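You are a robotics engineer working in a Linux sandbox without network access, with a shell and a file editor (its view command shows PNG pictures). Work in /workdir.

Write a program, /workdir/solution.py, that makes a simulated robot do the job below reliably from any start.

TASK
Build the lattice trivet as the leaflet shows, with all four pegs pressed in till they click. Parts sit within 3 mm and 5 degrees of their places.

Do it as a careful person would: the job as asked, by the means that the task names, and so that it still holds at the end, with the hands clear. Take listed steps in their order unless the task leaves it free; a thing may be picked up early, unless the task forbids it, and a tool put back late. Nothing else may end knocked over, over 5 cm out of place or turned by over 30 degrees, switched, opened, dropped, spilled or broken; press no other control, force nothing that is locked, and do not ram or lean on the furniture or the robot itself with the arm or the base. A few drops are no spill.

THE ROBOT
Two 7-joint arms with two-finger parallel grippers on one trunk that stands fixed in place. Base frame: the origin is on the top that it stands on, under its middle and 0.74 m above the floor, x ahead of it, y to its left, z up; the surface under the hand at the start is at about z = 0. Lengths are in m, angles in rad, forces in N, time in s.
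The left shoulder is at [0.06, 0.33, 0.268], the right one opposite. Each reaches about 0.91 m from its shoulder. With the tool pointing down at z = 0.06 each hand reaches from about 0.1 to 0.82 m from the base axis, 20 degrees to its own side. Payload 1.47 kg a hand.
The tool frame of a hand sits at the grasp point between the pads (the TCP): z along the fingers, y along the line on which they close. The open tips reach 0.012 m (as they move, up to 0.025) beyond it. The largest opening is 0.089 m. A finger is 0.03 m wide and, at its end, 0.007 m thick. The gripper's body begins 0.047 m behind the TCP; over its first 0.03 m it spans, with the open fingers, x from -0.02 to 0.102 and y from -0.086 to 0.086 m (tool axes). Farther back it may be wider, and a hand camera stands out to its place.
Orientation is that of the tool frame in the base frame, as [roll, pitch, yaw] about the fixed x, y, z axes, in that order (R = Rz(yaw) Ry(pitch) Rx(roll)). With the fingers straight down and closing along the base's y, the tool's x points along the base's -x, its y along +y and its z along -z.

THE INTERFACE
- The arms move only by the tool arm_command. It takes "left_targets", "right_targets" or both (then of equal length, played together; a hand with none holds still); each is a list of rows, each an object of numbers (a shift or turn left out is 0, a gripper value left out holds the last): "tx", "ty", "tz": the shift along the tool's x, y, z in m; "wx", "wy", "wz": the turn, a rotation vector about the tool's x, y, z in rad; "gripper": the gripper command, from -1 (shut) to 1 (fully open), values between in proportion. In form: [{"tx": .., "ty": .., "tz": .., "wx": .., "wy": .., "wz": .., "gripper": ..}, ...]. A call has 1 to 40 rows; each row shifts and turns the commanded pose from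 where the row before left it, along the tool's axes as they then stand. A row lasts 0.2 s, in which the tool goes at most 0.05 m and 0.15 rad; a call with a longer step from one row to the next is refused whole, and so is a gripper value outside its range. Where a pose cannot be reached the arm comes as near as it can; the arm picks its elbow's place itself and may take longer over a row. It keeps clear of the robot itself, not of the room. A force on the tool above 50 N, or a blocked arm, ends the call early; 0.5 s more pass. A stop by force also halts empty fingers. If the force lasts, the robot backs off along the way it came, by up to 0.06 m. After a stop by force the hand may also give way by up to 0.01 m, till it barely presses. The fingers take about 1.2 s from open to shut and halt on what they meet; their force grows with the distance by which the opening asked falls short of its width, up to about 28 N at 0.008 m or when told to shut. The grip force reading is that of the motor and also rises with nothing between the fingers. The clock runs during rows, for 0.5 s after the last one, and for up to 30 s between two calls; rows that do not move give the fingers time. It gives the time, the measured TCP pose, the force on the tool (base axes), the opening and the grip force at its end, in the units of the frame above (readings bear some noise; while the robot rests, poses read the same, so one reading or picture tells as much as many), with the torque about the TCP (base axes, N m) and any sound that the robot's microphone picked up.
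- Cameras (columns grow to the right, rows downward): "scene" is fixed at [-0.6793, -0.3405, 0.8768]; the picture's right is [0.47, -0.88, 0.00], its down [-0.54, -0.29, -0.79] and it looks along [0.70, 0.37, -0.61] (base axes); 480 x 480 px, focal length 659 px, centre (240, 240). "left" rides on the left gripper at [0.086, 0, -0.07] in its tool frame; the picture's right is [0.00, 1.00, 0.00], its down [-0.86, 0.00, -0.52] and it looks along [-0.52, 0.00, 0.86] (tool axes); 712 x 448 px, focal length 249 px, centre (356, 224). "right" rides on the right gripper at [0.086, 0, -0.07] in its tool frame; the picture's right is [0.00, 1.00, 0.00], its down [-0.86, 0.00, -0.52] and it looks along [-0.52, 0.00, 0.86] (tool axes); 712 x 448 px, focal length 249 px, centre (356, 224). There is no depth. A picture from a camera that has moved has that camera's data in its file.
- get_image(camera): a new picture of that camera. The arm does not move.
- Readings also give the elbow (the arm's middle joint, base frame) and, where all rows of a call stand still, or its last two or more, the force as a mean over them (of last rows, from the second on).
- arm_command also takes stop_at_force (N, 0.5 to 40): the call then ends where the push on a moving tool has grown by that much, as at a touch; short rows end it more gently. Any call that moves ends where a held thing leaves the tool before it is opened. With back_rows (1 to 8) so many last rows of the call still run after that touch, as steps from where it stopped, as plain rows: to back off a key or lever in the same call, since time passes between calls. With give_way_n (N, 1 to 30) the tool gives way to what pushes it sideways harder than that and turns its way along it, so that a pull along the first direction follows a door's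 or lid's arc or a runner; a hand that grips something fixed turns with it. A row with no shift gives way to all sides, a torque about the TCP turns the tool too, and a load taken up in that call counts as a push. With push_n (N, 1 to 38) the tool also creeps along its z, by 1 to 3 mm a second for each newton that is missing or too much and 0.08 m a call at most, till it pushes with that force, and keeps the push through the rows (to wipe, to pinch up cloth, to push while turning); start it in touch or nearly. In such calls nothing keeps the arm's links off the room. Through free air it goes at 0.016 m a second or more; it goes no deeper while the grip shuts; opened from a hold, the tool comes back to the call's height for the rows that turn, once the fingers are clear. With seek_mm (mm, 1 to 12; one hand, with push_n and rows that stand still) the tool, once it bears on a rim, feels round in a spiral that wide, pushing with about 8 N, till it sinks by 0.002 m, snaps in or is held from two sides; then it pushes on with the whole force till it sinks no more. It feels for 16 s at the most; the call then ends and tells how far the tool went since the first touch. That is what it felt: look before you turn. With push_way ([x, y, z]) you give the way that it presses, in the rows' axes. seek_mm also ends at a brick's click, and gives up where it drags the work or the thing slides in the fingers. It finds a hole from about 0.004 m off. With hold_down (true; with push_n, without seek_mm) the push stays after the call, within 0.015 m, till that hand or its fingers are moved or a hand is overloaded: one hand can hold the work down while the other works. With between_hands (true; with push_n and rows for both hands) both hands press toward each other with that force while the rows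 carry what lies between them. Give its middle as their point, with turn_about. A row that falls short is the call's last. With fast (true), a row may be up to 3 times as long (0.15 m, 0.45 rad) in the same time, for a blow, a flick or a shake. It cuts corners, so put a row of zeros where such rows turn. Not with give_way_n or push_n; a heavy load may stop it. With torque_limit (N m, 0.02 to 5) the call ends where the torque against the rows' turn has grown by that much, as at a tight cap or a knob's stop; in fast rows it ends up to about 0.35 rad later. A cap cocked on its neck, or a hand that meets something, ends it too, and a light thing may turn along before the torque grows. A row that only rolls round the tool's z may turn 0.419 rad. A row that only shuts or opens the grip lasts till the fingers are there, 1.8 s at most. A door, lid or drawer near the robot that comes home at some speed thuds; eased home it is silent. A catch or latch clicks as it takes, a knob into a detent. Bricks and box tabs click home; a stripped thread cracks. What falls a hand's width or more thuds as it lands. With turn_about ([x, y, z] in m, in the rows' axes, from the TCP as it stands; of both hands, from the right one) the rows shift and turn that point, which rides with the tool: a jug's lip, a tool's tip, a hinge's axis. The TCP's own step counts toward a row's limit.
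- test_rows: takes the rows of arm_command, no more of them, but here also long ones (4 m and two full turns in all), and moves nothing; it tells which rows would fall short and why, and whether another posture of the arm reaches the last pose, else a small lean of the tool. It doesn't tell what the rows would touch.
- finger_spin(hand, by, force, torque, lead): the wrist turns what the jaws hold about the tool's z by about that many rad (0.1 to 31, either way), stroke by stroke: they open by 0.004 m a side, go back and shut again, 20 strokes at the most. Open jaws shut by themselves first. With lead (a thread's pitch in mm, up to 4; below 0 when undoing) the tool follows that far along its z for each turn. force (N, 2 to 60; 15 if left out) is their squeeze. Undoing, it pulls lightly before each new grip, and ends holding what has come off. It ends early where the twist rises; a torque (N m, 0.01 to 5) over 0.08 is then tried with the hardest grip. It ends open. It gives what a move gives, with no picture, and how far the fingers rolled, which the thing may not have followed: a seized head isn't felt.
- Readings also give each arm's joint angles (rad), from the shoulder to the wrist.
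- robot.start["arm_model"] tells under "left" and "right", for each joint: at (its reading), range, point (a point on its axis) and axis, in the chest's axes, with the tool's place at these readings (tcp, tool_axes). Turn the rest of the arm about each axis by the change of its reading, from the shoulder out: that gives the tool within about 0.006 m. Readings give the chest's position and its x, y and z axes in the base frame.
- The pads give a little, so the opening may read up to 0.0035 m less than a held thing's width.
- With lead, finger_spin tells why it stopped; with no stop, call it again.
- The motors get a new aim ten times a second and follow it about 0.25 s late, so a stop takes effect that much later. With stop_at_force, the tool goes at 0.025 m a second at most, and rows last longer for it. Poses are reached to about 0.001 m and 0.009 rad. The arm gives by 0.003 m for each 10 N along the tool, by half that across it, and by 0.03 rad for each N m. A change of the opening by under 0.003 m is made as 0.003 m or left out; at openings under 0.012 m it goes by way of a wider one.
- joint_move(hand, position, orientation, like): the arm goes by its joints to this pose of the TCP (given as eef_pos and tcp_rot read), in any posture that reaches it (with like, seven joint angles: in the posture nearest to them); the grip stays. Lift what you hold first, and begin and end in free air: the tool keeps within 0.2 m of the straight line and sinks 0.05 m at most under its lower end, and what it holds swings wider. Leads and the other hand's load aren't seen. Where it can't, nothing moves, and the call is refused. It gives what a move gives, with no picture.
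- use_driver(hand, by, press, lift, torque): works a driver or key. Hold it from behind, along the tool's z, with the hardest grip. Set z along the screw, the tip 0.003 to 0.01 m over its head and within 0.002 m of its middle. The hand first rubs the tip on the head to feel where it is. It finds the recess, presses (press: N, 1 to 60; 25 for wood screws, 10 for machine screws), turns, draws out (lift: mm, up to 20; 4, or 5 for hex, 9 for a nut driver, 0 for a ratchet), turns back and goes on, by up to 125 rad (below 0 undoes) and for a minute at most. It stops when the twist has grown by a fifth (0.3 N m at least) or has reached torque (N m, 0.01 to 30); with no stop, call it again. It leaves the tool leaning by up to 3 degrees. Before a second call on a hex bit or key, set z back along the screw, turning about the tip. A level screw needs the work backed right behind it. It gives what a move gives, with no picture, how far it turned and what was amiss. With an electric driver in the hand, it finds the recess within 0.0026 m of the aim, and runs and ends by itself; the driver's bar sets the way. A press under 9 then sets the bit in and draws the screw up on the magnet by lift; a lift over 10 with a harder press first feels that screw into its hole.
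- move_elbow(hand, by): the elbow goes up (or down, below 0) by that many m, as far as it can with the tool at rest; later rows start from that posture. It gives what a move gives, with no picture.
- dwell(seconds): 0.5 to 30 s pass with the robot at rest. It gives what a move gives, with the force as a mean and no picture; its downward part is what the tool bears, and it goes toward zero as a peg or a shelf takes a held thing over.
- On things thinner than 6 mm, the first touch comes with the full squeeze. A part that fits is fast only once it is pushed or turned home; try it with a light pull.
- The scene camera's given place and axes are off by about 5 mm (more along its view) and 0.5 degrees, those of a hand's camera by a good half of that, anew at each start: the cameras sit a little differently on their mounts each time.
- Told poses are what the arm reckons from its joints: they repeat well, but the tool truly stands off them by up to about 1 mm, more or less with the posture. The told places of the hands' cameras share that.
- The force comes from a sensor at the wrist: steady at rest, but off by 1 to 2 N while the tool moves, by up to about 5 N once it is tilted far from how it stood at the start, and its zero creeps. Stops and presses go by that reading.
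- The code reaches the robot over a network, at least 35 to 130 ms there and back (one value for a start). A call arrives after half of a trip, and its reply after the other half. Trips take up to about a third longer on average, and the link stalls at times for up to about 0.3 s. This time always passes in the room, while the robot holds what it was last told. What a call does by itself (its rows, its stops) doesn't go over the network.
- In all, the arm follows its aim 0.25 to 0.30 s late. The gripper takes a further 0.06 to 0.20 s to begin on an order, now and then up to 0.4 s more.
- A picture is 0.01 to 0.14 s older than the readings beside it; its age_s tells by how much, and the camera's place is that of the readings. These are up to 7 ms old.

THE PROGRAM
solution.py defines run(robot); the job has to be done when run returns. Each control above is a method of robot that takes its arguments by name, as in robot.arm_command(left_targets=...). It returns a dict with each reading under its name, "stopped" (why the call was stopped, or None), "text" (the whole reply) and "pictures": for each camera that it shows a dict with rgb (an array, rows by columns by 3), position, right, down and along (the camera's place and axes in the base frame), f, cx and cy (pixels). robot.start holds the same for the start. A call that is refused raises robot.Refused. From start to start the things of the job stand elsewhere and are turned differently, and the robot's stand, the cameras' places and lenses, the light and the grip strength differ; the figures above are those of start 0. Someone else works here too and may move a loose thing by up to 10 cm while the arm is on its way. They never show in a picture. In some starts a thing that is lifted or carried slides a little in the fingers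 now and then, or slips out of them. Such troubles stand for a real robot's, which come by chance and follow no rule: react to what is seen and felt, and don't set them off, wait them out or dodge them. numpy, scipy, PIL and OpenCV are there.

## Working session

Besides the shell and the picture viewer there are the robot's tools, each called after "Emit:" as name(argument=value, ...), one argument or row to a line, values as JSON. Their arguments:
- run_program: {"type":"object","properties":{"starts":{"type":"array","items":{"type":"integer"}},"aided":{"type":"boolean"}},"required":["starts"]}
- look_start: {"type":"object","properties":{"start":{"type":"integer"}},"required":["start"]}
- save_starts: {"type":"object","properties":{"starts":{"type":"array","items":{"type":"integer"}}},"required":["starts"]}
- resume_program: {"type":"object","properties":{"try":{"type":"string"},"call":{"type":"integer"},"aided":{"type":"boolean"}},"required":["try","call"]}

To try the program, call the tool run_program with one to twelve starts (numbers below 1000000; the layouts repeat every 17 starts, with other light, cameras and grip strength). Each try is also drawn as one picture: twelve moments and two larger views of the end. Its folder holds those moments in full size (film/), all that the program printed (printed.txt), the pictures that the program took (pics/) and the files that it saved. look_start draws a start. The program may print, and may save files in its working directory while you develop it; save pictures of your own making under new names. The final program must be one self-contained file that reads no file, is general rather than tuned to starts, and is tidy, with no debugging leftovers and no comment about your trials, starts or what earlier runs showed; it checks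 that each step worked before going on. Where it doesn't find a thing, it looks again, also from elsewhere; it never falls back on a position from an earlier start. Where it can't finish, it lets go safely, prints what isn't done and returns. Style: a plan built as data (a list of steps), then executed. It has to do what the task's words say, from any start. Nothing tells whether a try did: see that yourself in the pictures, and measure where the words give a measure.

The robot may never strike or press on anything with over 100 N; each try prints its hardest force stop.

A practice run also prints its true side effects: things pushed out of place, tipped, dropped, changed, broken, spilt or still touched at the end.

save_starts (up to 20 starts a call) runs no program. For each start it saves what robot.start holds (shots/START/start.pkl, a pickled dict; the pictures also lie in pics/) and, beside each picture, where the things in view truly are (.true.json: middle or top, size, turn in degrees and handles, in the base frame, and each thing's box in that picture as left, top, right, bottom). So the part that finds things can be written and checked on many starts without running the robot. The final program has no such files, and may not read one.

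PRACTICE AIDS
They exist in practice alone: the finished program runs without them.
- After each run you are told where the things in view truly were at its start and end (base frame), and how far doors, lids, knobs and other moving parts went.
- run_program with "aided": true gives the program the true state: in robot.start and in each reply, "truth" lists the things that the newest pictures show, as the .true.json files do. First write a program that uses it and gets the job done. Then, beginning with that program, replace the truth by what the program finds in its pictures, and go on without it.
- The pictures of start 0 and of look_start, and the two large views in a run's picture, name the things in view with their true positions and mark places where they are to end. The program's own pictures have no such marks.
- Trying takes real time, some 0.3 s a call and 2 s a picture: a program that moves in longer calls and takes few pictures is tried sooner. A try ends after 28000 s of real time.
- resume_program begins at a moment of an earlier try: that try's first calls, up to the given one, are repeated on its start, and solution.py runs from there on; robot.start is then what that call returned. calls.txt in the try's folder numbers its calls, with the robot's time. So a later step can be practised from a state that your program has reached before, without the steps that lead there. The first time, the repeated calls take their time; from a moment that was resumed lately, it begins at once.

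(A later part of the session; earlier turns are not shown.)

```bash
cd /workdir; cat src/f_job.py | head -520
```

```text
# ---------------------------------------------------------------- the job

# Where the hands look over the table from: x, y, and the camera's yaw and tilt in degrees.
VIEWPOINTS = {"left": [(0.40, 0.42, 180, 18), (0.40, 0.31, 180, 18), (0.32, 0.12, 150, 18)],
              "right": [(0.33, -0.13, 180, 15), (0.33, -0.02, 180, 15), (0.21, -0.04, 240, 0)]}
KIT = {"dark": 4, "pale": 4, "keeper": 2, "block": 1, "peg": 4}
# How far the fingertips reach down a part's sides. They must stay above the lattice, whose cells are too small.
GRIP_DEPTH = {"dark": 13 * MM, "pale": 6 * MM, "keeper": 5.5 * MM, "peg": 9 * MM}
# Grips as (mm to the side, degrees of lean, how much worse than the best).
BAR_GRIPS = [(along, lean, drawback + abs(lean) / 6) for lean in (0, -20, 20)
             for along, drawback in ((0, 0.0), (-32, 1.0), (32, 1.5), (-62, 1.2), (62, 1.6))]
PEG_GRIPS = [(0, 0, 0.0), (0, 20, 1.5), (0, -20, 1.5)]
LYING_GRIPS = [(-10, -25, 0.0), (-10, -35, 0.3), (-10, -45, 1.5), (0, -80, 4.0), (-10, -80, 4.2), (10, -80, 4.2)]
JAW_ROOM = 8 * MM  # how much wider than a part the jaws open
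STAND_OFF = 0.09  # how far from a bar the hand waits that is to take it over
RELAY = 2.0  # the drawback of putting a part down on the way
ROOMY = 0.225  # how far from an arm's column a hand works freely


def is_lying(kind, pose):
    return kind == "peg" and pose[2, 2] < 0.7


def grips(part):
    """The tool's poses in a part's frame at which it can be held, each with its drawback."""
    _, width, height = part.shape.size
    if part.kind == "peg":
        back = shift(z=tip_reach(width) - 3.5 * MM) @ DOWN
        return [(shift(z=PEG_HEAD) @ spin(1, lean * DEG) @ shift(aside * MM) @ back, drawback)
                for aside, lean, drawback in (LYING_GRIPS if is_lying(part.kind, part.pose) else PEG_GRIPS)]
    height -= min(GRIP_DEPTH[part.kind], 6 * MM if part.astray else 1)
    back = shift(z=tip_reach(width)) @ DOWN
    return [(shift(along * MM, 0, max(height, 2 * MM + abs(lean) * MM / 4)) @ spin(1, lean * DEG) @ back, drawback)
            for along, lean, drawback in BAR_GRIPS]


def is_true_grip(held):
    """Whether a part (in the tool's frame) is so held that it can be measured well enough to be put in."""
    grip = inv(held.pose)
    return held.kind == "peg" or held.shape.roll == 0 and abs(grip[0, 3]) < 40 * MM and abs(grip[0, 2]) < 2.5 * DEG


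def same_poses(kind, pose):
    """The poses that a part's symmetry makes alike for the hand."""
    spacing = 360 if is_lying(kind, pose) else 45 if kind == "peg" else 180
    return [pose @ spin(2, angle * DEG) for angle in range(0, 360, spacing)]


@dataclass(eq=False)
class Place:
    """Where a part belongs, in the frame's axes."""
    name: str
    kind: str
    pose: np.ndarray


def worst_hole(place, pose):
    """How far to the side of the frame's holes a keeper at that pose has its own."""
    return abs(pose[1, 3] - place.pose[1, 3]) + HOLE * MM * abs(pose[1, 0])


@functools.cache
def lattice(slats):
    """The frame and the slats at these places as one shape."""
    boxes = [np.sort(apply(place.pose, bounds), axis=0) for place in slats for bounds in SHAPES[place.kind].boxes]
    return Shape([*SHAPES["frame"].boxes, *boxes], FRAME_HOLES, 3 * MM)


@dataclass
class Carry:
    """A way to move a loose part: the arm, the grip, the part's pose, and its goals (none: any free spot)."""
    effort: float
    arm: Arm
    grip: np.ndarray
    source: Thing
    start: np.ndarray
    goals: list


class Job:
    """What is known of the table, and the actions that the plan is made of."""

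    def __init__(self, robot):
        self.arms = {hand: Arm(robot, hand) for hand in HANDS}
        self.room = Room()
        self.frame, self.working, self.bumps = None, self.arms["right"], 0
        self.views, self.loose, self.tried, self.filled, self.clicked, self.done = [], [], [], {}, set(), set()
        for arm in self.arms.values():
            self.room.open_up(arm.pose)

    # ------------------------------------------------------------ getting about

    def other(self, arm):
        return self.arms[HANDS[arm.hand == "left"]]

    @property
    def headway(self):
        """The height at which a part is carried clear of everything on the table."""
        tops = [Thing(place.kind, pose).top for place, pose in self.filled.items()]
        tops += [part.top for part in self.loose if part.astray]
        return max([34 * MM] + tops) + 11 * MM

    def travel(self, arm, pose, hover=0.0):
        """Takes the hand to that height above a pose, in a posture fit to work there; False where there is no way."""
        other = self.other(arm).balls()
        cost, posture = self.room.stance(arm.hand, pose, hover, other)
        track = None if cost > UNSAFE else self.room.route(
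            arm.hand, arm.joints, posture, arm.riding, other, self.headway - 11 * MM)
        if track is None:
            note("no way", arm.hand, cost, pose[:3, 3])
            return False
        stops = [*chain(arm.hand, np.array(track))[0][:-1], shift(z=hover) @ pose]
        return all(arm.jump(stop, joints) for stop, joints in zip(stops, track))

    def park(self, arm):
        """Takes the hand up and as far to its own side as the room is known to allow."""
        side, spots = np.sign(BASES[arm.hand][1]), []
        for bearing, yaw in itertools.product(np.arange(-15, 91, 15) * DEG * side, (110 * DEG, -110 * DEG)):
            spot = tool_pose(*BASES[arm.hand] + 0.27 * turn(2, bearing)[:2, 0], HIGH, bearing + yaw)
            spots.append((self.room.stance(arm.hand, spot)[0] - bearing * side, spot))
        if not any(self.travel(arm, spot) for _, spot in sorted(spots, key=first)[:4]):
            raise Trouble(f"the {arm.hand} arm cannot make room")

    def take_turn(self, arm):
        if arm is not self.working:
            self.park(self.other(arm))
            self.working = arm

    def body_room(self, tool):
        """The least room between the gripper's body and what lies on the table."""
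        centres, radii = apply(tool, GRIPPER[1:, :3]), GRIPPER[1:, 3]
        distances = [centres[:, 2]] + [thing.distance(centres) for thing in self.built() + self.loose]
        return (np.array(distances) - radii).min()

    def ways_round(self, arm, kind, pose, grip):
        """The alike poses at which the arm can hold a part by this grip, each with its cost; the easiest first."""
        options = []
        for alike in same_poses(kind, pose):
            cost, posture = self.room.stance(arm.hand, alike @ grip, self.headway)
            if cost < UNSAFE and self.body_room(alike @ grip) > 2 * MM:
                options.append((cost + 0.05 * abs(posture[6]), alike))
        return sorted(options, key=first)[:3]

    def approach(self, arm, tool, hover):
        return arm.reaches(tool) and self.travel(arm, tool, hover) and arm.can(tool)

    def visit(self, arm, kind, pose, grip, extra=0.0):
        """Takes the hand over a part's pose; gives the alike pose that it came to, or None."""
        self.take_turn(arm)
        for _, alike in self.ways_round(arm, kind, pose, grip):
            if self.approach(arm, alike @ grip, self.headway + extra - pose[2, 3]):
                return alike
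        return None

    # ------------------------------------------------------------ looking

    def built(self, pose=None, but=None):
        """The frame with its slats, then each of the other parts that sit in it, in the base frame."""
        pose = self.frame.pose if pose is None else pose
        slats = tuple(place for place in SLATS if place in self.filled and place is not but)
        others = [Thing(place.kind, pose @ own) for place, own in self.filled.items() if place not in (*SLATS, but)]
        return [Thing("frame", pose, lattice(slats)), *others]

    def overview(self, arm, swing=0.0):
        self.take_turn(arm)
        return [arm.look() for x, y, yaw, tilt in VIEWPOINTS[arm.hand]
                if self.travel(arm, tool_pose(x, y, HIGH, yaw * DEG + swing, tilt * DEG))]

    def close_looks(self, arm, spot, height):
        """Pictures of a spot from three sides."""
        self.take_turn(arm)
        spot = spot[:2]
        for centre, least in [(np.zeros(2), 0.18)] + [(base, 0.26) for base in BASES.values()]:
            spot = centre + (spot - centre) * max(1, least / np.linalg.norm(spot - centre))
        home = np.arctan2(*(BASES[arm.hand] - spot)[::-1])
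        return [arm.look() for swing in (-80, 0, 80) if self.travel(arm, tool_pose(*spot, height, home + swing * DEG))]

    def inspect(self, spot, height):
        """Close pictures of a spot, by whichever hand can get there."""
        views = self.close_looks(self.working, spot, height)
        if len(views) < 3:
            views += self.close_looks(self.other(self.working), spot, height)
        return views

    def see_frame(self, view, in_hand=()):
        before, *others = [*self.built(), *in_hand]
        share, frame = locate(before, view, others)
        if share < (0.45 if apart(frame.pose, before.pose) < 2 * MM else 0.57):
            raise Trouble("the frame is not where it was")
        self.frame = self.frame.at(fit(frame, [view], FINE[1:], AFLOAT * (1, 1, 1, 0.3, 0.3, 1), others).pose)
        note("frame", share, step_of(inv(before.pose) @ self.frame.pose) * 1e3)

    def refind_frame(self, views, in_hand=()):
        """Searches the pictures for the frame and what sits in it; False where they do not show it."""
        evidence = table_map(views, TABLE_AREA, 9 * MM, lambda view: view.wood)
        peaks = footprint_peaks(evidence, TABLE_AREA, SHAPES["frame"].boxes, 0.3)[:3]
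        checks = []
        for pose in [self.frame.pose] + [pose @ spin(2, k * np.pi / 2) for _, pose in peaks for k in range(4)]:
            guess, *others = [*self.built(pose), *in_hand]
            turned = abs(yaw_of(inv(self.frame.pose) @ pose))
            for view in best_views(guess, views)[:2] if turned <= np.pi / 2 else ():
                share, frame = locate(guess, view, others)
                checks.append((share - 0.15 * (turned > np.pi / 4), frame))
        share, frame = max(checks, key=first, default=(0, None))
        note("refind", share, step_of(inv(self.frame.pose) @ frame.pose) * 1e3)
        if share > 0.55:
            self.frame = self.frame.at(frame.pose)
            self.room.open_up(frame.pose, 0.2)
        return share > 0.55

    def ready_hands(self):
        for arm in self.arms.values():
            arm.grip(22 * MM)

    def find_frame(self):
        for swing, arm in itertools.product((0, 0.7, -0.7), self.arms.values()):
            self.views += self.overview(arm, swing)
            self.room.leaflet = self.room.leaflet or find_leaflet(self.views)
            for self.frame in find_wood(self.views, {"frame": 1}):
                return self.room.open_up(self.frame.pose, 0.2)
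        raise Trouble("the frame is not to be seen")

    def calibrate(self, hand):
        """Measures the camera's mounting on the frame, and its height by touching one of the frame's walls."""
        arm = self.arms[hand]
        views = self.close_looks(arm, self.frame.middle, 0.14)
        if len(views) < 2:
            raise Trouble(f"the {hand} hand cannot look at the frame")
        for view in views:
            self.see_frame(view)
        arm.mount = true_mount(arm.mount, self.frame, views)
        views[-1].remount(arm.mount)
        seen = self.frame = fit(self.frame, views[-1:], COARSE[2:] + FINE, AFLOAT)
        walls = [spin(2, k * np.pi / 2) @ shift(0, HOLE * MM, TOP if k % 2 else LOW_WALL) for k in range(4)]
        grip = self.reach_wall([(arm, wall @ shift(z=tip_reach(0))) for wall in walls])[1]
        self.see_frame(arm.look())
        arm.grip(0)
        wall = upright(seen.pose @ grip)
        arm.move(shift(z=10 * MM) @ wall)
        for _ in range(3):
            arm.settle()
            arm.feel(shift(z=-8 * MM) @ wall)
            arm.settle()
            error = arm.pose[2, 3] - wall[2, 3]
            note("touch", hand, error, arm.force, step_of(arm.mount) * 1e3)
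            if abs(error) < 4 * MM:
                break
        arm.move(at_height(arm.aim, 0.12))
        arm.grip(22 * MM)
        if abs(error) > 4 * MM:
            raise Trouble("the frame is not felt where it is seen")
        arm.mount = inv(views[-1].tool) @ shift(z=error) @ views[-1].camera
        self.views += views
        for view in self.views:
            view.remount(self.arms[view.hand].mount)

    def missing(self):
        known = [part.kind for part in [*self.loose, *self.filled]]
        return {kind: count - known.count(kind) for kind, count in KIT.items() if count > known.count(kind)}

    def free_holes(self):
        """The poses in which further pegs could stand in their block."""
        blocks, pegs = ([part.pose for part in self.loose if part.kind == kind] for kind in ("block", "peg"))
        poses = [block @ shift(x * MM, 0, PEG_IN_BLOCK) for block in blocks for x in BLOCK_HOLES]
        return [pose for pose in poses if all(apart(pose, peg) > 10 * MM for peg in pegs)]

    def take_stock(self):
        """Lists the loose parts that the pictures show, beside those known to have gone astray."""
        self.loose = [part for part in self.loose if part.astray]
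        wanted = {kind: count for kind, count in self.missing().items() if kind != "peg"}
        self.loose += find_wood(self.views, wanted, self.built() + self.loose)
        for pose in self.free_holes():
            share, peg = locate_peg(pose, best_views(Thing("peg", pose), self.views)[0], 8 * MM)
            self.loose += [peg] * int(share > 0.6)
        for thing in self.loose:
            self.room.open_up(thing.pose)
        note("found", self.room.leaflet is not None, self.missing(), [t.kind for t in self.loose if t.astray])

    def find_parts(self):
        self.views += self.overview(self.arms["right"])
        self.room.leaflet = find_leaflet(self.views) or self.room.leaflet
        self.take_stock()
        self.look_further()

    def look_further(self):
        """Looks from other sides for as long as parts are missing."""
        for swing, arm in itertools.product((-0.8, 0.8), (self.working, self.other(self.working))):
            if self.missing():
                self.views += self.overview(arm, swing)
                self.take_stock()

    def see_in_place(self, place, views):
        """The pose (frame's axes) at which the pictures show a part in or close to its place, or None."""
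        if place.kind == "peg":
            starts = [pose @ shift(z=z * MM) for z in np.arange(0, 18, 0.5) for pose in nearby(place.pose, 2 * MM)]
        elif place.kind == "keeper":
            starts = [pose @ spin(2, k * DEG / 2) for k in range(-10, 11) for pose in nearby(place.pose, 9 * MM)]
        else:
            starts = [place.pose]
        checks = []
        for view in best_views(Thing(place.kind, self.frame.pose @ place.pose), views)[:2]:
            frame, *others = self.built(but=place)
            frame = fit(frame, [view], FINE, AFLOAT, [*others, Thing(place.kind, frame.pose @ place.pose)])
            others = self.built(frame.pose, but=place)
            part = scan(Thing(place.kind, frame.pose @ place.pose), view, frame.pose @ np.array(starts), others)
            part = fit(part, [view], FINE, LEVEL / 3, others)
            checks.append((presence(part, view, others), inv(frame.pose) @ part.pose))
        share, pose = max(checks, key=first)
        note("in place", place.name, share, step_of(inv(place.pose) @ pose) * 1e3)
        return pose if share > {"keeper": 0.5, "peg": 0.38}.get(place.kind, 0.3) else None

    def check_places(self):
        """Looks closely at the parts that were put in. One that does not look as it should is to be gone over again."""
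        views = self.inspect(self.frame.middle, 0.18)
        self.views += views
        self.refind_frame(views)
        for place in list(self.filled):
            pose = self.see_in_place(place, views or self.views)
            if pose is None or place.kind == "keeper" and worst_hole(place, pose) > 6 * MM:
                self.done.discard(place.name)
            if pose is not None and place.kind != "peg":
                self.filled[place] = pose

    def place_of(self, part):
        """The open place in which a part sits, or nearly so, or None. A keeper may have swung round a peg."""
        for place in PLACES:
            off = inv(self.frame.pose @ place.pose) @ part.pose
            aside, above, askew, tilt = {"keeper": (10, 3, 7, 8), "peg": (6, 18, 180, 30)}.get(part.kind, (3, 3, 3, 8))
            near = np.abs(off[:2, 3]).max() < aside * MM and np.arcsin(abs(off[1, 0])) < askew * DEG
            pinned = part.kind == "keeper" and np.abs(off[:2, 3]).max() < 60 * MM and any(
                apart(part.pose @ shift(x * MM), self.frame.pose @ peg.pose) < 5 * MM
                for peg in PEGS if peg in self.filled for x in (-HOLE, HOLE))
            if (place.kind == part.kind and place not in self.filled and part.shape.roll == 0 and (near or pinned)
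                    and off[2, 2] > np.cos(tilt * DEG) and off[2, 3] < above * MM):
                return place
        return None

    def hunt(self, kind, spot):
        """Searches round a spot for a part in any pose, first from above and then from close by; gives it, or None."""
        for height, reach, least in ((0.18, 0.16, 0.4), (self.headway + 0.055, 0.025, 0.5)):
            views = self.inspect(spot, height)
            if len(views) < 2:
                return None
            known = [thing for thing in self.built() + self.loose if apart(thing.pose, shift(*spot)) < reach + 0.2]
            search = Search(kind, views, known)
            near = [place for place in PLACES if place.kind == kind and place not in self.filled
                    and apart(self.frame.pose @ place.pose, shift(*spot)) < reach]
            seated = [self.see_in_place(place, views) for place in near]
            guesses = search.guesses(spot[:2], reach)
            guesses += [Thing(kind, self.frame.pose @ pose) for pose in seated if pose is not None]
            merit, part = max([(search.merit(guess), guess) for guess in guesses], key=first)
            note("hunt", kind, merit, part.shape.roll, part.middle * 1e3, np.arccos(part.pose[2, 2]) / DEG, spy(part, views[0]))
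            if merit < least:
                return None
            spot = part.middle
        self.views += views
        return part

    def find_missing(self, spot):
        for kind, count in self.missing().items():
            for _ in range(count * (kind != "block")):
                if not (part := self.hunt(kind, spot)):
                    break
                if place := self.place_of(part):
                    self.filled[place] = inv(self.frame.pose) @ part.pose
                else:
                    self.loose.append(part)

    def survey(self, spot):
        """Takes in the whole table anew. What is missing is sought first where the trouble was."""
        arm = self.working
        self.views = self.overview(arm) + self.overview(self.other(arm))
        if not self.refind_frame(self.views):
            raise Trouble("the frame is not to be seen")
        self.check_places()
        self.find_missing(spot)
        self.take_stock()
        self.look_further()
        grid = [np.array([x, y]) for x in (0.15, 0.38, 0.6) for y in (-0.2, 0.03, 0.26, 0.5)]
        for other in [self.frame.middle] + sorted(grid, key=lambda other: np.linalg.norm(other - spot[:2])):
            self.find_missing(other)

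    # ------------------------------------------------------------ shifting the frame

    def reach_wall(self, spots):
        """Brings a hand over the easiest of some spots (arm, pose in the frame's axes); gives the arm and its grip."""
        options = []
        for (arm, spot), angle in itertools.product(spots, (0, np.pi)):
            grip = spot @ spin(2, angle) @ DOWN
            cost = self.room.stance(arm.hand, upright(self.frame.pose @ grip), self.headway)[0]
            options += [(cost + 0.3 * (arm is not self.working), arm, grip)] * int(cost < UNSAFE)
        for _, arm, grip in sorted(options, key=first)[:8]:
            self.take_turn(arm)
            if self.approach(arm, upright(self.frame.pose @ grip), self.headway):
                return arm, grip
        raise Trouble("no hand can reach the frame")

    def cramp(self, poses):
        """For poses of the frame: by how much its open places lie too near the robot or the leaflet for a hand."""
        spots = np.array([place.pose[:, 3] for place in PLACES if place.kind == "peg" or place not in self.filled])
        points = (spots @ poses.transpose(0, 2, 1))[..., :3].reshape(-1, 3)
        short = [ROOMY - np.linalg.norm(points[:, :2] - base, axis=1) for base in BASES.values()]
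        short += [0.16 - np.linalg.norm(points[:, :2], axis=1), 0.08 - self.room.from_leaflet(points + (0, 0, 0.08))]
        return np.linalg.norm(np.max(short, axis=0).clip(min=0).reshape(len(poses), -1), axis=1)

    def roomy_way(self):
        """The poses along which the frame can slide to where the hands have more room, and the bars in that way."""
        ticks = np.arange(-14, 15) * 0.01
        moves = np.array(list(itertools.product(ticks, ticks, np.arange(-3, 4) * 8 * DEG)))
        ways = np.tile(self.frame.pose, (len(moves), 9, 1, 1))
        ways[..., :2, 3] += moves[:, None, :2] * np.linspace(0, 1, 9)[:, None]
        ways[..., :3, :3] = turn(2, moves[:, 2:] * np.linspace(0, 1, 9)) @ self.frame.pose[:3, :3]
        costs = self.cramp(ways[:, -1]) + 0.2 * np.linalg.norm(moves * (1, 1, 0.1), axis=1)
        outlines = [apply(thing.pose, grid_in(thing.shape.bounds * (1, 1, 0), 10 * MM)) for thing in self.loose]
        best = (self.cramp(self.frame.pose[None])[0] - 20 * MM, [], [])
        for index in costs.argsort():
            if costs[index] < best[0]:
                gaps = [[np.abs(apply(back, points)[:, :2]).max(1).min() - 95 * MM for back in inv(ways[index])]
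                        for points in outlines]
                things = [thing for thing, gap in zip(self.loose, gaps) if min(gap) < min(24 * MM, gap[0] - MM)]
                cost = costs[index] + sum(0.025 if thing.kind in ROLLED else np.inf for thing in things)
                best = min(best, (cost, list(ways[index]), things), key=first)
        return best[1:]

    def make_room(self):
        """Takes the frame by a wall and slides it to where the hands can work on all of it."""
        way, bars = self.roomy_way()
        note("room", self.cramp(self.frame.pose[None]), way and step_of(inv(way[0]) @ way[-1]) * 1e3, len(bars))
        if not way:
            return
        for bar in bars:
            self.set_aside(bar, [self.frame.at(pose) for pose in way])
        wall, spots = 18 * MM, []
        for angle, along in itertools.product((0, 90, 180, 270), range(-48, 49, 16)):
            spot = spin(2, angle * DEG) @ shift(along * MM, HOLE * MM, 7 * MM + tip_reach(wall))
            room = self.finger_room(self.frame, way[0] @ spot @ DOWN, wall + JAW_ROOM)
            if room > MM and (angle % 180 == 0 or not self.filled):
                ends = [way[-1] @ spot @ spin(2, half) @ DOWN for half in (0, np.pi)]
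                spots += [(arm, spot) for arm in self.arms.values()
                          if all(self.room.stance(arm.hand, end)[0] < UNSAFE for end in ends)]
        arm, grip = self.reach_wall(spots)
        arm.grip(wall + JAW_ROOM)
        self.see_frame(arm.look())
        path = [upright(pose @ inv(way[0]) @ self.frame.pose @ grip) for pose in way]
        arm.move(at_height(path[0], arm.aim[2, 3]))
        self.close_on(arm, path[0], TOP - 7 * MM, wall)
        blocked = not arm.can(*path) or arm.feel(*path, force=10, step=5 * MM, swing=DEG)
        self.frame = Thing("frame", arm.pose @ inv(path[0]) @ self.frame.pose)
        self.room.open_up(self.frame.pose, 0.2)
        self.let_go(arm)
        arm.move(at_height(arm.aim, 0.12))
        self.see_frame(arm.look())
        if blocked:
            raise Trouble("the frame does not slide")

    # ------------------------------------------------------------ fetching

    def finger_room(self, part, tool, gap):
        """The least room between the fingers at that opening and the things round a part."""
        points = apply(tool, finger_points(gap))
        points = points[points[:, 2] < max(self.headway, points[:, 2].min() + MM)]
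        things = [thing for thing in self.built() + self.loose if thing is not part]
        return min([points[:, 2].min() + MM] + [thing.distance(points).min() for thing in things])

    def doubt(self, arm, tool):
        """The drawback of working once more at a pose where this step has met trouble."""
        return sum(1.5 for hand, pose in self.tried
                   if hand == arm.hand and apart(pose, tool) < 12 * MM and np.allclose(pose, tool, atol=0.2))

    def takes(self, source):
        """Ways to pick a loose part up and put it on a free spot. After each bump the fingers are given more room."""
        for arm, (grip, drawback) in itertools.product(self.arms.values(), grips(source)):
            for cost, start in self.ways_round(arm, source.kind, source.pose, grip):
                room = self.finger_room(source, start @ grip, source.shape.size[1] + JAW_ROOM / 2)
                tightness = 300 * (1 + 2 * self.bumps) * max(0, 3 * MM - room)
                effort = cost + drawback + tightness + 0.5 * (arm is not self.working)
                if room > min(1.5 * self.bumps - 2, 1) * MM:
                    yield Carry(effort + self.doubt(arm, start @ grip), arm, grip, source, start, [])

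    def carries(self, kind, sources, seat):
        """Ways to bring one of some loose parts of a kind to its seat, or to where it can be taken better."""
        puts = {}
        for arm, (grip, drawback) in itertools.product(self.arms.values(), grips(Thing(kind, np.eye(4)))):
            if is_true_grip(Thing(kind, inv(grip))) and (ways := self.ways_round(arm, kind, seat, grip)):
                costs, goals = zip(*ways)
                puts[arm.hand, grip.tobytes()] = (costs[0] + self.doubt(arm, goals[0] @ grip), drawback, list(goals))
        for carry in itertools.chain(*map(self.takes, sources)):
            effort = carry.effort + 15 * apart(carry.start, self.frame.pose) * (kind != "peg")
            if put := puts.get((carry.arm.hand, carry.grip.tobytes())):
                yield replace(carry, effort=effort + put[0], goals=put[2])
            if puts and kind != "peg":
                easiest = min(cost + drawback for cost, drawback, _ in puts.values())
                yield replace(carry, effort=effort + RELAY + easiest)

    def sweep_starts(self, part, outline, bearing):
        """Where the shut fingertips can begin to move a part that way: behind it, or on top of a level bar."""
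        way = turn(2, bearing)[:, 0]
        rear = part.middle + way * ((outline - part.middle) @ way).min()
        height = part.top - 7 * MM if part.pose[2, 2] < -0.7 else max(0, outline[:, 2].min()) + 3 * MM
        edge_on = tool_pose(*(rear - 21 * MM * way)[:2], height + tip_reach(0), bearing)
        for aside in (0, -7, 7):
            yield edge_on @ shift(y=aside * MM), 0.9 + abs(aside) / 10, False
        yield tool_pose(*(rear - 13 * MM * way)[:2], height + tip_reach(0), bearing + np.pi / 2), 0.3, False
        if part.kind != "peg" and part.pose[2, 2] > 0.99:
            yield tool_pose(*(part.middle + 4 * MM * way)[:2], part.top + tip_reach(0), yaw_of(part.pose)), 0.0, True

    def sweeps(self, part):
        """Ways to bring a part into the open: the effort, whether it is dragged by its top, and the tool's two ends."""
        outline, core = apply(part.pose, np.vstack(part.shape.hulls())), part.shape.balls(part.pose)[:, :3]
        others = [thing for thing in self.built() + self.loose if thing is not part]

        def room(points):
            return np.min([thing.distance(points) for thing in others], axis=0)

        guide, spacing = (self.frame, 15) if part.kind == "peg" else (part, 90)
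        bearings = yaw_of(guide.pose) + np.arange(0, 360, spacing) * DEG
        for bearing, far in itertools.product(bearings, (0.02, 0.04, 0.07, 0.1, 0.13)):
            moves = np.linspace(0, far, 11)[:, None] * turn(2, bearing)[:, 0]
```

```bash
cd /workdir; sed -n 520,800p src/f_job.py
```

```text
            moves = np.linspace(0, far, 11)[:, None] * turn(2, bearing)[:, 0]
            free = min(room(outline + move).min() for move in moves) > min(room(outline).min() - MM, 3 * MM)
            for start, drawback, on_top in self.sweep_starts(part, outline, bearing) if free else ():
                finger_room = min(self.finger_room(part, shift(*move) @ start, 0) for move in moves[::2])
                if finger_room > -MM and self.room.on_table(outline + moves[-1]):
                    hemmed_in = max(0, 0.045 - room(core + moves[-1])[1:-1].max())
                    effort = 100 * hemmed_in + 300 * max(0, 4 * MM - finger_room) + 5 * far + drawback
                    yield effort, on_top, start, shift(*moves[-1]) @ start

    def sweep(self, part):
        """Moves a part out of a place where the fingers cannot take it. It then has to be looked for."""
        options = []
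        for effort, on_top, *ends in sorted(self.sweeps(part), key=first)[:20]:
            for arm, angle in itertools.product(self.arms.values(), (0, np.pi)):
                path = [end @ spin(2, angle) for end in ends]
                cost = max(self.room.stance(arm.hand, end, self.headway)[0] for end in path) + self.doubt(arm, path[0])
                options += [(effort + cost, arm, on_top, path)] * int(cost < UNSAFE)
        for _, arm, on_top, (start, end) in sorted(options, key=first)[:12]:
            self.take_turn(arm)
            if self.approach(arm, start, self.headway) and arm.can(start, end):
                self.tried.append((arm.hand, start))
                self.loose.remove(part)
                self.bumps = 0
                arm.grip(0)
                arm.move(at_height(start, self.headway - 8 * MM + tip_reach(0)))
                arm.settle()
                if not on_top:
                    arm.feel(start, end, force=5, step=4 * MM)
                elif arm.feel(shift(z=-5 * MM) @ start, step=4 * MM):
                    arm.drag(end, 5)
                note("sweep", on_top, start[:3, 3] * 1e3, end[:3, 3] * 1e3, arm.pose[:3, 3] * 1e3, arm.force)
                raise Trouble("the part had to be pushed free")

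    def reach_part(self, carries, sources):
        """Brings a hand over one of some parts by the easiest carry that it can make; gives that carry."""
        carries = sorted(carries, key=lambda carry: carry.effort)
        note("plan", [(round(c.effort, 1), c.arm.hand[0], round(c.grip[0, 3] * 1e3), round(np.arcsin(c.grip[0, 2]) / DEG), not c.goals) for c in carries[:4]])
        for carry in carries[:40]:
            arm, tool = carry.arm, carry.start @ carry.grip
            self.take_turn(arm)
            if ((not carry.goals or any(arm.reaches(goal @ carry.grip) for goal in carry.goals))
                    and self.approach(arm, tool, self.headway)):
                self.tried.append((arm.hand, tool))
                return carry
            note("cannot", carry.arm.hand)
        for part in sources:
            if part.astray or part.kind != "peg" and not any(self.takes(part)):
                self.sweep(part)
        raise Trouble("no hand can carry the part")

    def close_on(self, arm, tool, depth, width):
        """Brings the open fingers in by that depth along a part's sides, and shuts them on it."""
        arm.move(tool @ shift(z=-depth - 5 * MM))
        arm.settle()
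        if all(arm.feel(tool, force=4.0, step=4 * MM) for _ in range(2)):
            note("met", step_of(inv(tool) @ arm.pose) * 1e3, arm.force)
            self.bumps += 1
            raise Trouble("the fingers met something beside the part")
        arm.grip(0)
        note("grip", arm.gap * 1e3, step_of(inv(tool) @ arm.pose) * 1e3)
        if abs(arm.gap - width) > 3 * MM:
            raise Trouble("the fingers did not close on the part")

    def pick(self, carry):
        """Takes the part and lifts it."""
        arm, source, lift = carry.arm, carry.source, self.headway
        self.loose = [thing for thing in self.loose if thing is not source]
        width = source.shape.size[1]
        roomy = self.finger_room(source, carry.start @ carry.grip, width + JAW_ROOM) > 2 * MM
        arm.grip(width + (JAW_ROOM if roomy else JAW_ROOM / 2))
        share, part = locate_part(source.alike(carry.start), arm.look(), self.built())
        note("see", part.kind, share, step_of(inv(carry.start) @ part.pose) * 1e3, part.pose[2, 3] * 1e3)
        if share < (0.45 if source.astray else 0.6):
            raise Trouble("the part is not where it was")
        tool = (part.pose if source.astray else upright(part.pose)) @ carry.grip
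        arm.move(at_height(tool, arm.aim[2, 3]))
        self.close_on(arm, tool, GRIP_DEPTH[part.kind], width)
        held = inv(arm.pose) @ part.pose
        arm.held, self.bumps = part.at(shift(y=-held[1, 3]) @ held), 0
        arm.move(shift(z=lift) @ arm.aim, step=0.015)
        self.see_held(arm, arm.look())

    def see_held(self, arm, view):
        """Measures how the part lies in the fingers, in which it may have slid."""
        if not arm.holding:
            raise Trouble("the part has slipped out")
        before, others = arm.load(), self.built()
        part = fit(before, [view], FINE, IN_HAND, others)
        slides = [shift(x * MM, 0, z * MM) @ shift(z=0.02) @ spin(1, pitch * DEG) @ shift(z=-0.02)
                  for x in range(-14, 15) for z in range(-8, 7, 2) for pitch in range(-14, 15)]
        slid = scan(before, view, arm.pose @ np.array(slides) @ arm.held.pose, others)
        slid = fit(slid, [view], FINE, IN_HAND * (2, 1, 3, 1, 3, 1), others)
        least = 0.88 if part.shape.black else 0.72
        if support(slid, view, others)[0] > max(support(part, view, others)[0] + 0.2, least):
            note("SLID", support(part, view, others))
            part = slid
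        note("held", support(part, view, others), step_of(inv(before.pose) @ part.pose) * 1e3, arm.gap * 1e3, spy(part, view))
        arm.held = part.at(inv(arm.pose) @ part.pose)

    def let_go(self, arm):
        arm.grip(arm.gap + 8 * MM)
        arm.held = None

    # ------------------------------------------------------------ setting aside

    def free_spots(self, arm, taken):
        """Poses in which the held part could lie on the table, the best for taking it up again first."""
        rest = arm.held.at(PEG_LYING if arm.held.kind == "peg" else np.eye(4))
        outline = np.unique(apply(rest.pose, grid_in(rest.shape.bounds, 20 * MM)) * (1, 1, 0), axis=0)
        spots = []
        for x, y, yaw in itertools.product(np.arange(0.14, 0.6, 0.03), np.arange(-0.26, 0.55, 0.03),
                                           range(0, 360 if rest.kind == "peg" else 180, 30)):
            spot = flat(x, y, 0, yaw * DEG)
            room = min(box_distance(thing.shape.bounds[None], apply(inv(thing.pose) @ spot, outline)).min()
                       for thing in [self.frame, *self.loose, *taken])
            if room > 25 * MM and self.room.on_table(apply(spot, outline)):
                stretch = max(abs(apart(spot, shift(*base)) - 0.42) for base in BASES.values())
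                spots.append((stretch - min(room, 0.05), spot @ rest.pose))
        options = []
        for drawback, spot in sorted(spots, key=first)[:30]:
            for hand, grip in ((arm, inv(arm.held.pose)), (self.other(arm), grips(rest)[0][0])):
                drawback += min([cost for cost, _ in self.ways_round(hand, rest.kind, spot, grip)], default=UNSAFE)
                drawback += 300 * max(0, 2 * MM - self.finger_room(None, spot @ grip, rest.shape.size[1] + JAW_ROOM))
            options.append((drawback, spot))
        return [spot for _, spot in sorted(options, key=first)]

    def lower_onto(self, arm, spot):
        """Lowers the held part gently toward a pose; gives by how much it stopped above it."""
        tool = spot @ inv(arm.held.pose)
        arm.move(at_height(arm.aim, max(arm.aim[2, 3], tool[2, 3] + 20 * MM)), step=0.015)
        arm.move(at_height(tool, arm.aim[2, 3]), shift(z=20 * MM) @ tool, step=0.015)
        arm.settle()
        arm.feel(shift(z=-2 * MM) @ tool, force=2.0)
        note("put away", step_of(inv(spot) @ arm.load().pose) * 1e3, arm.force)
        return arm.load().pose[2, 3] - spot[2, 3]

    def stand_in_block(self, arm, spot):
        """Feels for the hole along the line on which the camera judges a held peg least well, then pushes it in."""
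        if all(self.lower_onto(arm, spot @ shift(x * MM)) > 12.5 * MM for x in (0, -2, 2, -4, 4)):
            raise Trouble("the peg does not go into its block")
        if arm.load().pose[2, 3] > spot[2, 3] + 3 * MM:
            arm.push(6)
            note("pushed", step_of(inv(spot) @ arm.load().pose) * 1e3, arm.force)

    def put_away(self, arm, taken=()):
        """Puts the held part on a free spot of the table, or a peg that can be stood up back into its block."""
        into_block = arm.held.kind == "peg" and arm.held.pose[2, 2] < -0.5
        for spot in (self.free_holes() if into_block else self.free_spots(arm, taken))[:8]:
            spot = self.visit(arm, arm.held.kind, spot, inv(arm.held.pose))
            if spot is not None:
                view = arm.look()
                self.see_held(arm, view)
                if into_block:
                    spot = self.see_block(view, arm.load()) @ spot
                    self.stand_in_block(arm, spot)
                else:
                    self.lower_onto(arm, spot)
                self.loose.append(arm.held.at(spot))
                self.let_go(arm)
                return arm.rise(self.headway)
        raise Trouble("there is no free spot for the part")

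    def see_block(self, view, load):
        """Measures the block anew; gives the move by which it and its pegs turned out to be off."""
        block = next(thing for thing in self.loose if thing.kind == "block")
        pegs = [peg for peg in self.loose if peg.kind == "peg" and not peg.astray]
        share, seen = locate(block, view, [load, *pegs, *self.built()])
        move = upright(seen.pose) @ inv(upright(block.pose))
        note("block", share, step_of(inv(block.pose) @ seen.pose) * 1e3)
        if share < 0.5:
            raise Trouble("the block is not where it was")
        for thing in [block, *pegs]:
            thing.pose = move @ thing.pose
        return move

    def meetings(self, giver):
        """Ways to pass the held bar on, a quarter turn nearer upright: the giver's pose, the turn, the other's grip."""
        taker, held, options = self.other(giver), giver.held, []
        holds_at = apply(inv(held.pose), np.array([0, 0, tip_reach(giver.gap)]))[0]
        for quarters in [quarters for quarters in (1, -1) if held.rolled(quarters).shape.roll != 2]:
            turned = held.rolled(quarters)
            ends = [way @ grip for grip, _ in grips(turned)[:5] for way in same_poses(held.kind, np.eye(4))]
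            ends = [grip for grip in ends if abs(grip[0, 3] - holds_at) > 56 * MM]
            ends = sorted(ends, key=lambda grip: abs(grip[0, 3]))[:2]
            for x, y, yaw in itertools.product((0.28, 0.36, 0.44), np.arange(-0.2, 0.21, 0.05), range(0, 360, 20)):
                bar = flat(x, y, self.headway + 30 * MM, yaw * DEG) @ spin(0, quarters * np.pi / 4)
                meeting = bar @ inv(held.pose)
                crossed = (meeting @ turned.pose)[1, 2] * BASES[taker.hand][1] < 0.1
                if crossed or self.room.from_leaflet(apply(bar, held.shape.points)).min() < 0.03:
                    continue
                cost, posture = self.room.stance(giver.hand, meeting)
                for grip in ends if cost < UNSAFE else ():
                    start = meeting @ turned.pose @ grip @ shift(z=-STAND_OFF)
                    effort = cost + self.room.stance(taker.hand, start, other=giver.balls(posture))[0]
                    options.append((effort + 5 * max(0, 0.2 - apart(bar, self.frame.pose)), meeting, quarters, grip))
        note("meet", [round(float(o[0]), 1) for o in sorted(options, key=first)[:8]])
        return [option[1:] for option in sorted(options, key=first)[:8]]

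    def hand_over(self, giver):
        """Passes the held bar to the other hand, which takes it by its other two long faces."""
        taker = self.other(giver)
        for meeting, quarters, grip in self.meetings(giver):
            tool = meeting @ giver.held.rolled(quarters).pose @ grip
            if self.travel(giver, meeting) and self.travel(taker, tool @ shift(z=-STAND_OFF)) and taker.can(tool):
                break
            self.park(taker)
        else:
            raise Trouble("the hands cannot meet")
        try:
            self.see_held(giver, giver.look())
            bar = giver.load().rolled(quarters)
            taker.grip(bar.shape.size[1] + 2 * JAW_ROOM)
            self.close_on(taker, bar.pose @ grip, 15 * MM, bar.shape.size[1])
            taker.held, giver.held, self.working = bar.at(inv(taker.pose) @ bar.pose), None, taker
        finally:
            idle = self.other(self.working)
            idle.grip(36 * MM)
            idle.move(idle.aim @ shift(z=-0.07), step=0.015)
            self.park(idle)
        self.see_held(taker, taker.look())

    def relay(self, taken=()):
        """Turns the held part upright and puts it where it can be taken up well."""
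        while self.working.held.shape.roll:
            self.hand_over(self.working)
        self.put_away(self.working, taken)

    def set_aside(self, part, taken=()):
        self.pick(self.reach_part(self.takes(part), [part]))
        self.relay(taken)

    def clear_up(self):
        """Brings the parts that have fallen back into order, the uppermost first."""
        for _ in range(6):
            strays = [part for part in self.loose if part.astray]
            if not strays:
                return
            self.set_aside(max(strays, key=lambda part: part.top))
        raise Trouble("a fallen part cannot be stood up")

    # ------------------------------------------------------------ placing

    def line_up(self, arm, slot, offset):
        """Brings the held part to an offset from its slot by sight; gives the last picture."""
        for again in (False, True):
            view = arm.look()
            self.see_held(arm, view)
            self.see_frame(view, [arm.load()])
            if not is_true_grip(arm.held):
                raise Trouble("the part has turned in the fingers")
            tool = self.frame.pose @ slot @ offset @ inv(arm.held.pose)
            arm.move(*[at_height(tool, max(arm.aim[2, 3], tool[2, 3]))] * (not again), tool, step=0.015)
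        return view

    def lower_slat(self, arm, slot):
        """Dips the near end into its pocket and slides it to the pocket's back, so that the far end clears."""
        dark = arm.held.kind == "dark"
        rim, back = (TOP - FLOOR, -1) if dark else (LOW_WALL - FLOOR, -0.5)
        self.line_up(arm, slot, shift(z=TOP - FLOOR + 5 * MM))
        seat, end = self.frame.pose @ slot, shift(arm.held.shape.bounds[0, 0])

        def tool(along, depth, tilt=0, swing=0):
            dipped = shift(along * MM, 0, rim - depth * MM) @ spin(2, swing * DEG) @ spin(1, -tilt * DEG)
            return seat @ end @ dipped @ inv(arm.held.pose @ end)

        def borne():
            arm.settle()
            note("borne", arm.force - free, step_of(inv(seat) @ arm.load().pose) * 1e3)
            return arm.force[2] - free[2] > 1.1

        arm.move(tool(1, -2.5, 4), step=0.015)
        arm.settle()
        free = arm.force
        touched = any(arm.feel(goal, force=8) for goal in (tool(1, 2.5, 4), tool(back, 2.5, 4), tool(back, 3)))
        if dark:
            for swing in (0.5, -0.5, 0.9, -0.9):
                if touched or not borne():
                    break
                touched = arm.feel(tool(-1.5, 3, 0, swing), force=8)
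            if touched or borne():
                return False
```

```bash
cd /workdir; sed -n 800,1075p src/f_job.py
```

```text
                return False
        for along in (-0.3,) if dark else (-0.3, -1, 0.4, -1.7, 1.1):
            if along != -0.3:
                arm.move(tool(along, -1))
                arm.settle()
            arm.feel(tool(along, 18.5 if dark else 4), force=8)
            height = (inv(seat) @ arm.load().pose)[2, 3]
            note("entered", touched, height * 1e3, arm.force)
            if height < (4 if dark else 8.7) * MM:
                return True
        return False

    def lower_keeper(self, arm, slot):
        """Comes down just outside the high walls' ends, then moves in against them."""
        outward = np.sign(slot[1, 3] * slot[1, 1])
        self.line_up(arm, slot, shift(0, outward * 1.5 * MM, 15 * MM))
        seat = self.frame.pose @ slot
        arm.settle()
        low = shift(z=seat[2, 3] + 11 * MM - arm.tips) @ at_height(arm.aim, arm.pose[2, 3])
        arm.feel(low, shift(*-outward * 1.7 * MM * seat[:3, 1]) @ low, force=4)
        note("entered", arm.force, step_of(inv(seat) @ arm.load().pose) * 1e3)
        return (inv(seat) @ arm.load().pose)[2, 3] < 9 * MM

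    def see_hole(self, view, slot, peg):
        """The middle of the keeper's hole over a peg's slot. A keeper that does not show it has to be looked for."""
        place = KEEPERS[int(slot[1, 3] > 0)]
        contrast, hole = locate_hole(self.frame.pose @ shift(*slot[:2, 3], TOP), view, 13 * MM, [peg])
        swings = [hole.pose @ spin(2, k * DEG / 4) @ shift(-slot[0, 3], 0, LOW_WALL - TOP) for k in range(-32, 33)]
        others = [*self.built(but=place), peg]
        keeper = scan(Thing("keeper", self.frame.pose @ place.pose), view, np.array(swings), others)
        keeper = fit(keeper, [view], FINE[1:], LEVEL / 3, others)
        note("hole", contrast, step_of(inv(self.frame.pose @ shift(*slot[:2, 3])) @ hole.pose) * 1e3, support(hole, view, [peg]), presence(keeper, view, others))
        if contrast < 0.7 or support(hole, view, [peg])[0] + presence(keeper, view, others) < 1.15:
            del self.filled[place]
            self.done.discard(place.name)
            raise Trouble("the keeper's hole is not to be seen")
        return hole.pose[:3, 3]

    def lower_peg(self, arm, slot):
        """Goes into the keeper's hole, draws that over the frame's, and pushes on till the peg is stuck."""
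        view = self.line_up(arm, slot, shift(z=TOP - FLOOR + 15 * MM))
        seat = self.frame.pose @ slot
        mouth, grip = pose_of(self.see_hole(view, slot, arm.load()), seat[:3, :3]), inv(arm.held.pose)
        arm.move(mouth @ shift(z=3 * MM) @ grip, step=0.015)
        arm.settle()
        arm.feel(mouth @ shift(z=-6 * MM) @ grip, force=4)
        note("entered", arm.force, step_of(inv(seat) @ arm.load().pose) * 1e3)
        if arm.load().pose[2, 3] > mouth[2, 3] - 2.5 * MM:
            return False
        if apart(arm.load().pose, seat) > 0.8 * MM:
            arm.feel(at_height(seat @ grip, arm.aim[2, 3]), force=5)
        for force, seek in ((8, False), (11, False), (14, False), (14, True)):
            arm.push(force, seek)
            note("pushed", force, seek, arm.force, step_of(inv(seat) @ arm.load().pose) * 1e3, arm.text[-200:] * seek)
            if arm.load().pose[2, 3] < seat[2, 3] + 8 * MM:
                break
        return arm.holding and self.peg_is_in(arm)

    def peg_is_in(self, arm):
        """Whether the held peg is so deep in a hole that it would lift the frame."""
        offs = [(inv(self.frame.pose @ place.pose) @ arm.load().pose)[:3, 3] for place in PLACES if place.kind == "peg"]
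        return arm.held.kind == "peg" and any(np.hypot(x, y) < 5 * MM and z < 17.5 * MM for x, y, z in offs)

    def put_in(self, place):
        """Fetches a part, by way of a free spot where need be, and leaves it in its place."""
        lower = {"keeper": self.lower_keeper, "peg": self.lower_peg}.get(place.kind, self.lower_slat)
        for _ in range(5):
            sources = [part for part in self.loose if part.kind == place.kind]
            carry = self.reach_part(self.carries(place.kind, sources, self.frame.pose @ place.pose), sources)
            self.pick(carry)
            arm = self.working
            for _ in range(2 if carry.goals and not arm.held.shape.roll else 0):
                goal = self.visit(arm, place.kind, self.frame.pose @ place.pose, inv(arm.held.pose))
                if goal is None:
                    break
                self.tried.append((arm.hand, goal @ carry.grip))
                if lower(arm, inv(self.frame.pose) @ goal):
                    self.filled[place] = place.pose @ shift(z=10 * MM * (place.kind == "peg"))
                    self.tried = []
                    self.let_go(arm)
                    return arm.rise(self.headway + 5 * MM - arm.tips)
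                arm.move(shift(z=self.headway - arm.load().pose[2, 3]) @ arm.aim, step=0.015)
            self.relay()
        raise Trouble("the part does not go in")

    def hover_over(self, place):
        """Brings an empty hand over a place; gives the arm."""
        pose, arm = self.frame.pose @ place.pose, self.working
        if apart(pose, arm.pose) > 40 * MM or arm.pose[2, 2] > -0.99:
            grip = shift(z=tip_reach(0) + 5 * MM) @ DOWN
            ways = [(self.ways_round(hand, place.kind, pose, grip), hand) for hand in (arm, self.other(arm))]
            ways = sorted([(way[0][0] + (hand is not arm), hand) for way, hand in ways if way], key=first)
            if all(self.visit(hand, place.kind, pose @ shift(z=20 * MM), grip, 20 * MM) is None for _, hand in ways):
                raise Trouble("no hand can reach the part")
        return self.working

    def look_down(self, arm):
        """Measures the frame from close above; gives the picture."""
        arm.move(at_height(arm.aim, self.headway + 35 * MM))
        arm.grip(22 * MM)
        view = arm.look()
        self.see_frame(view)
        return view

    def poise(self, arm, place, above):
        """Brings the shut fingertips over the middle of a place; gives the height of the part's top when it is home."""
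        x, y, top = apply(self.frame.pose @ place.pose, SHAPES[place.kind].size * (0, 0, 1))
        arm.grip(0)
        arm.move(tool_pose(x, y, top + above + tip_reach(0), yaw_of(arm.aim @ DOWN)))
        arm.settle()
        return top

    def square_up(self, place):
        """Pushes those ends of a keeper that stand out from the frame back in with the shut fingertips."""
        pose, outward = self.filled[place], np.sign(place.pose[1, 3])
        pose = pose @ spin(2, np.pi * (pose[0, 0] < 0))
        for end in (-65 * MM, 65 * MM):
            beside = shift(end, outward * 15.5 * MM, 4 * MM + tip_reach(0))
            start, goal = upright(pose @ shift(y=outward * 5 * MM) @ beside), place.pose @ beside
            if outward * (start - goal)[1, 3] > 9 * MM:
                arm, grip = self.reach_wall([(arm, start) for arm in self.arms.values()])
                self.look_down(arm)
                arm.grip(0)
                path = [upright(self.frame.pose @ spot @ inv(start) @ grip) for spot in (start, goal)]
                arm.move(shift(z=20 * MM) @ path[0])
                arm.settle()
                arm.feel(*path, force=4, swing=DEG)
                note("square", step_of(inv(path[1]) @ arm.pose) * 1e3, arm.force)
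                arm.move(at_height(path[0], arm.aim[2, 3]), shift(z=self.headway) @ path[0])

    def lay(self, place):
        """Puts a bar in and presses its middle down with the shut fingertips, whose height then tells how it sits."""
        if place not in self.filled:
            self.put_in(place)
        elif place.kind == "keeper":
            self.square_up(place)
        arm = self.hover_over(place)
        top = self.poise(arm, place, 20 * MM)
        for force in (6, 14):
            arm.feel(shift(z=top - 10 * MM - arm.tips) @ arm.aim, force=force)
            note("press", force, (arm.tips - top) * 1e3, arm.force)
            if arm.tips - top < 1.2 * MM:
                break
        pose = self.see_in_place(place, [self.look_down(arm)]) if abs(arm.tips - top) < 2 * MM else None
        if pose is None:
            del self.filled[place]
            raise Trouble("the part does not sit in its place")
        self.filled[place] = pose

    def start_peg(self, place):
        if place not in self.filled:
            self.put_in(place)

    def press_peg(self, place):
        """Pushes with the shut fingertips, ever harder, once more after the click; their height tells if it is home."""
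        self.start_peg(place)
        arm = self.hover_over(place)
        self.look_down(arm)
        top = self.poise(arm, place, 18 * MM)
        for force in (8, 13, 17, 21, 25, 29, 33, 38, 38):
            arm.push(force)
            note("press", force, (arm.tips - top) * 1e3, arm.force)
            if arm.tips - top < (1.5 * MM if place in self.clicked else -4 * MM):
                break
            if "snap" in arm.text:
                self.clicked.add(place)
        if arm.tips - top < -2 * MM:
            del self.filled[place]
            raise Trouble("the peg is not in its place")
        if arm.tips - top > 2 * MM:
            raise Trouble("the peg does not go home")
        arm.move(at_height(arm.aim, self.headway + 35 * MM))

    def stand_back(self):
        self.park(self.working)

    # ------------------------------------------------------------ after trouble

    def back_off(self):
        """Lifts the working hand clear of the table."""
        arm = self.working
        if arm.held and arm.holding and self.peg_is_in(arm) or not arm.held and arm.gap > 3 * MM and arm.tips < TOP:
            self.let_go(arm)
        arm.held = arm.held if arm.holding else None
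        arm.play([at_height(arm.aim, max(arm.aim[2, 3], 0.12))], 0.015, 0.14)
        arm.settle()
        arm.aim = arm.pose

    def recover(self):
        """Puts down what is held, and looks anew at whatever may have changed."""
        arm = self.working
        spot = apply(arm.pose, np.array([0, 0, tip_reach(arm.gap)]))
        self.back_off()
        self.done.discard("clear up")
        if any(place not in self.filled for place in SLATS):
            self.done -= {name for name, action, _ in PLAN if action is Job.make_room}
        if arm.held:
            self.refind_frame([arm.look()], [arm.load()])
            self.put_away(arm)
        arm.grip(22 * MM)
        if "find the parts" in self.done:
            self.survey(spot)
        else:
            self.views = []
            self.find_frame()

    def set_down(self):
        """Lowers what is still held onto whatever lies below."""
        arm = self.working
        if arm.held:
            arm.feel(shift(z=-arm.load().pose[2, 3]) @ arm.aim, step=4 * MM)
            self.let_go(arm)
            arm.rise(0.08)

    def empty_hand(self):
        if self.working.held:
            self.put_away(self.working)

    def give_up(self):
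        """Lets go of whatever is held, on a free spot if it can, and takes the hand away."""
        for action in (self.back_off, self.empty_hand, self.set_down, self.stand_back):
            with contextlib.suppress(*MISHAPS):
                action()


SLATS = [*[Place(f"lay dark slat {i + 1}", "dark", flat(0, y * MM, FLOOR, 0)) for i, y in enumerate(LANES)],
         *[Place(f"lay pale slat {i + 1}", "pale", flat(x * MM, 0, FLOOR, np.pi / 2)) for i, x in enumerate(LANES)]]
KEEPERS = [Place(f"lay keeper {i + 1}", "keeper", flat(0, y * MM, LOW_WALL, 0)) for i, y in enumerate((-HOLE, HOLE))]
PEGS = [Place(f"press in peg {i + 1}", "peg", flat(x * MM, y * MM, FLOOR, 0))
        for i, (y, x) in enumerate(itertools.product((-HOLE, HOLE), repeat=2))]
PLACES = SLATS + KEEPERS + PEGS
# All pegs are started before one is pressed, since its click jolts a loose keeper out of line.
PLAN = [
    ("ready the hands", Job.ready_hands, ()),
    ("find the frame", Job.find_frame, ()),
    *[(f"calibrate the {hand} hand", Job.calibrate, (hand,)) for hand in HANDS],
    ("find the parts", Job.find_parts, ()),
    ("clear up", Job.clear_up, ()),
    ("make room for the slats", Job.make_room, ()),
    *[(place.name, Job.lay, (place,)) for place in SLATS[:-1]],
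    ("make room for the pegs", Job.make_room, ()),
    *[(place.name, Job.lay, (place,)) for place in SLATS[-1:] + KEEPERS],
    *[(f"start peg {i + 1}", Job.start_peg, (place,)) for i, place in enumerate(PEGS)],
    *[(place.name, Job.press_peg, (place,)) for place in PEGS],
    ("check the trivet", Job.check_places, ()),
    ("stand back", Job.stand_back, ()),
]
MOST_TROUBLES, MOST_ALIKE = 8, 4
# Pictures that show too little to measure by end in one of the errors.
MISHAPS = (Trouble, ValueError, IndexError, cv2.error)


def run(robot):
    job, troubles, lost = Job(robot), {name: [] for name, _, _ in PLAN}, False
    dev_start(job)
    while steps := [step for step in PLAN if step[0] not in job.done]:
        name, action, arguments = steps[0]
        try:
            if lost:
                job.recover()
                lost = False
                continue
            dev_step(job, name)
            action(job, *arguments)
            job.done.add(name)
            troubles[name].clear()
        except MISHAPS as trouble:
            note("TROUBLE", trouble, "" if isinstance(trouble, Trouble) else traceback.format_exc())
            print(f"{name}: {trouble}")
            troubles[name].append(str(trouble))
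            lost = True
            if len(troubles[name]) >= MOST_TROUBLES or troubles[name].count(str(trouble)) >= MOST_ALIKE:
                job.give_up()
                print("Not done:", ", ".join(step[0] for step in PLAN if step[0] not in job.done))
                return
    print(f"The trivet is built; {len(job.clicked)} of its {len(PEGS)} pegs were heard to click.")
```

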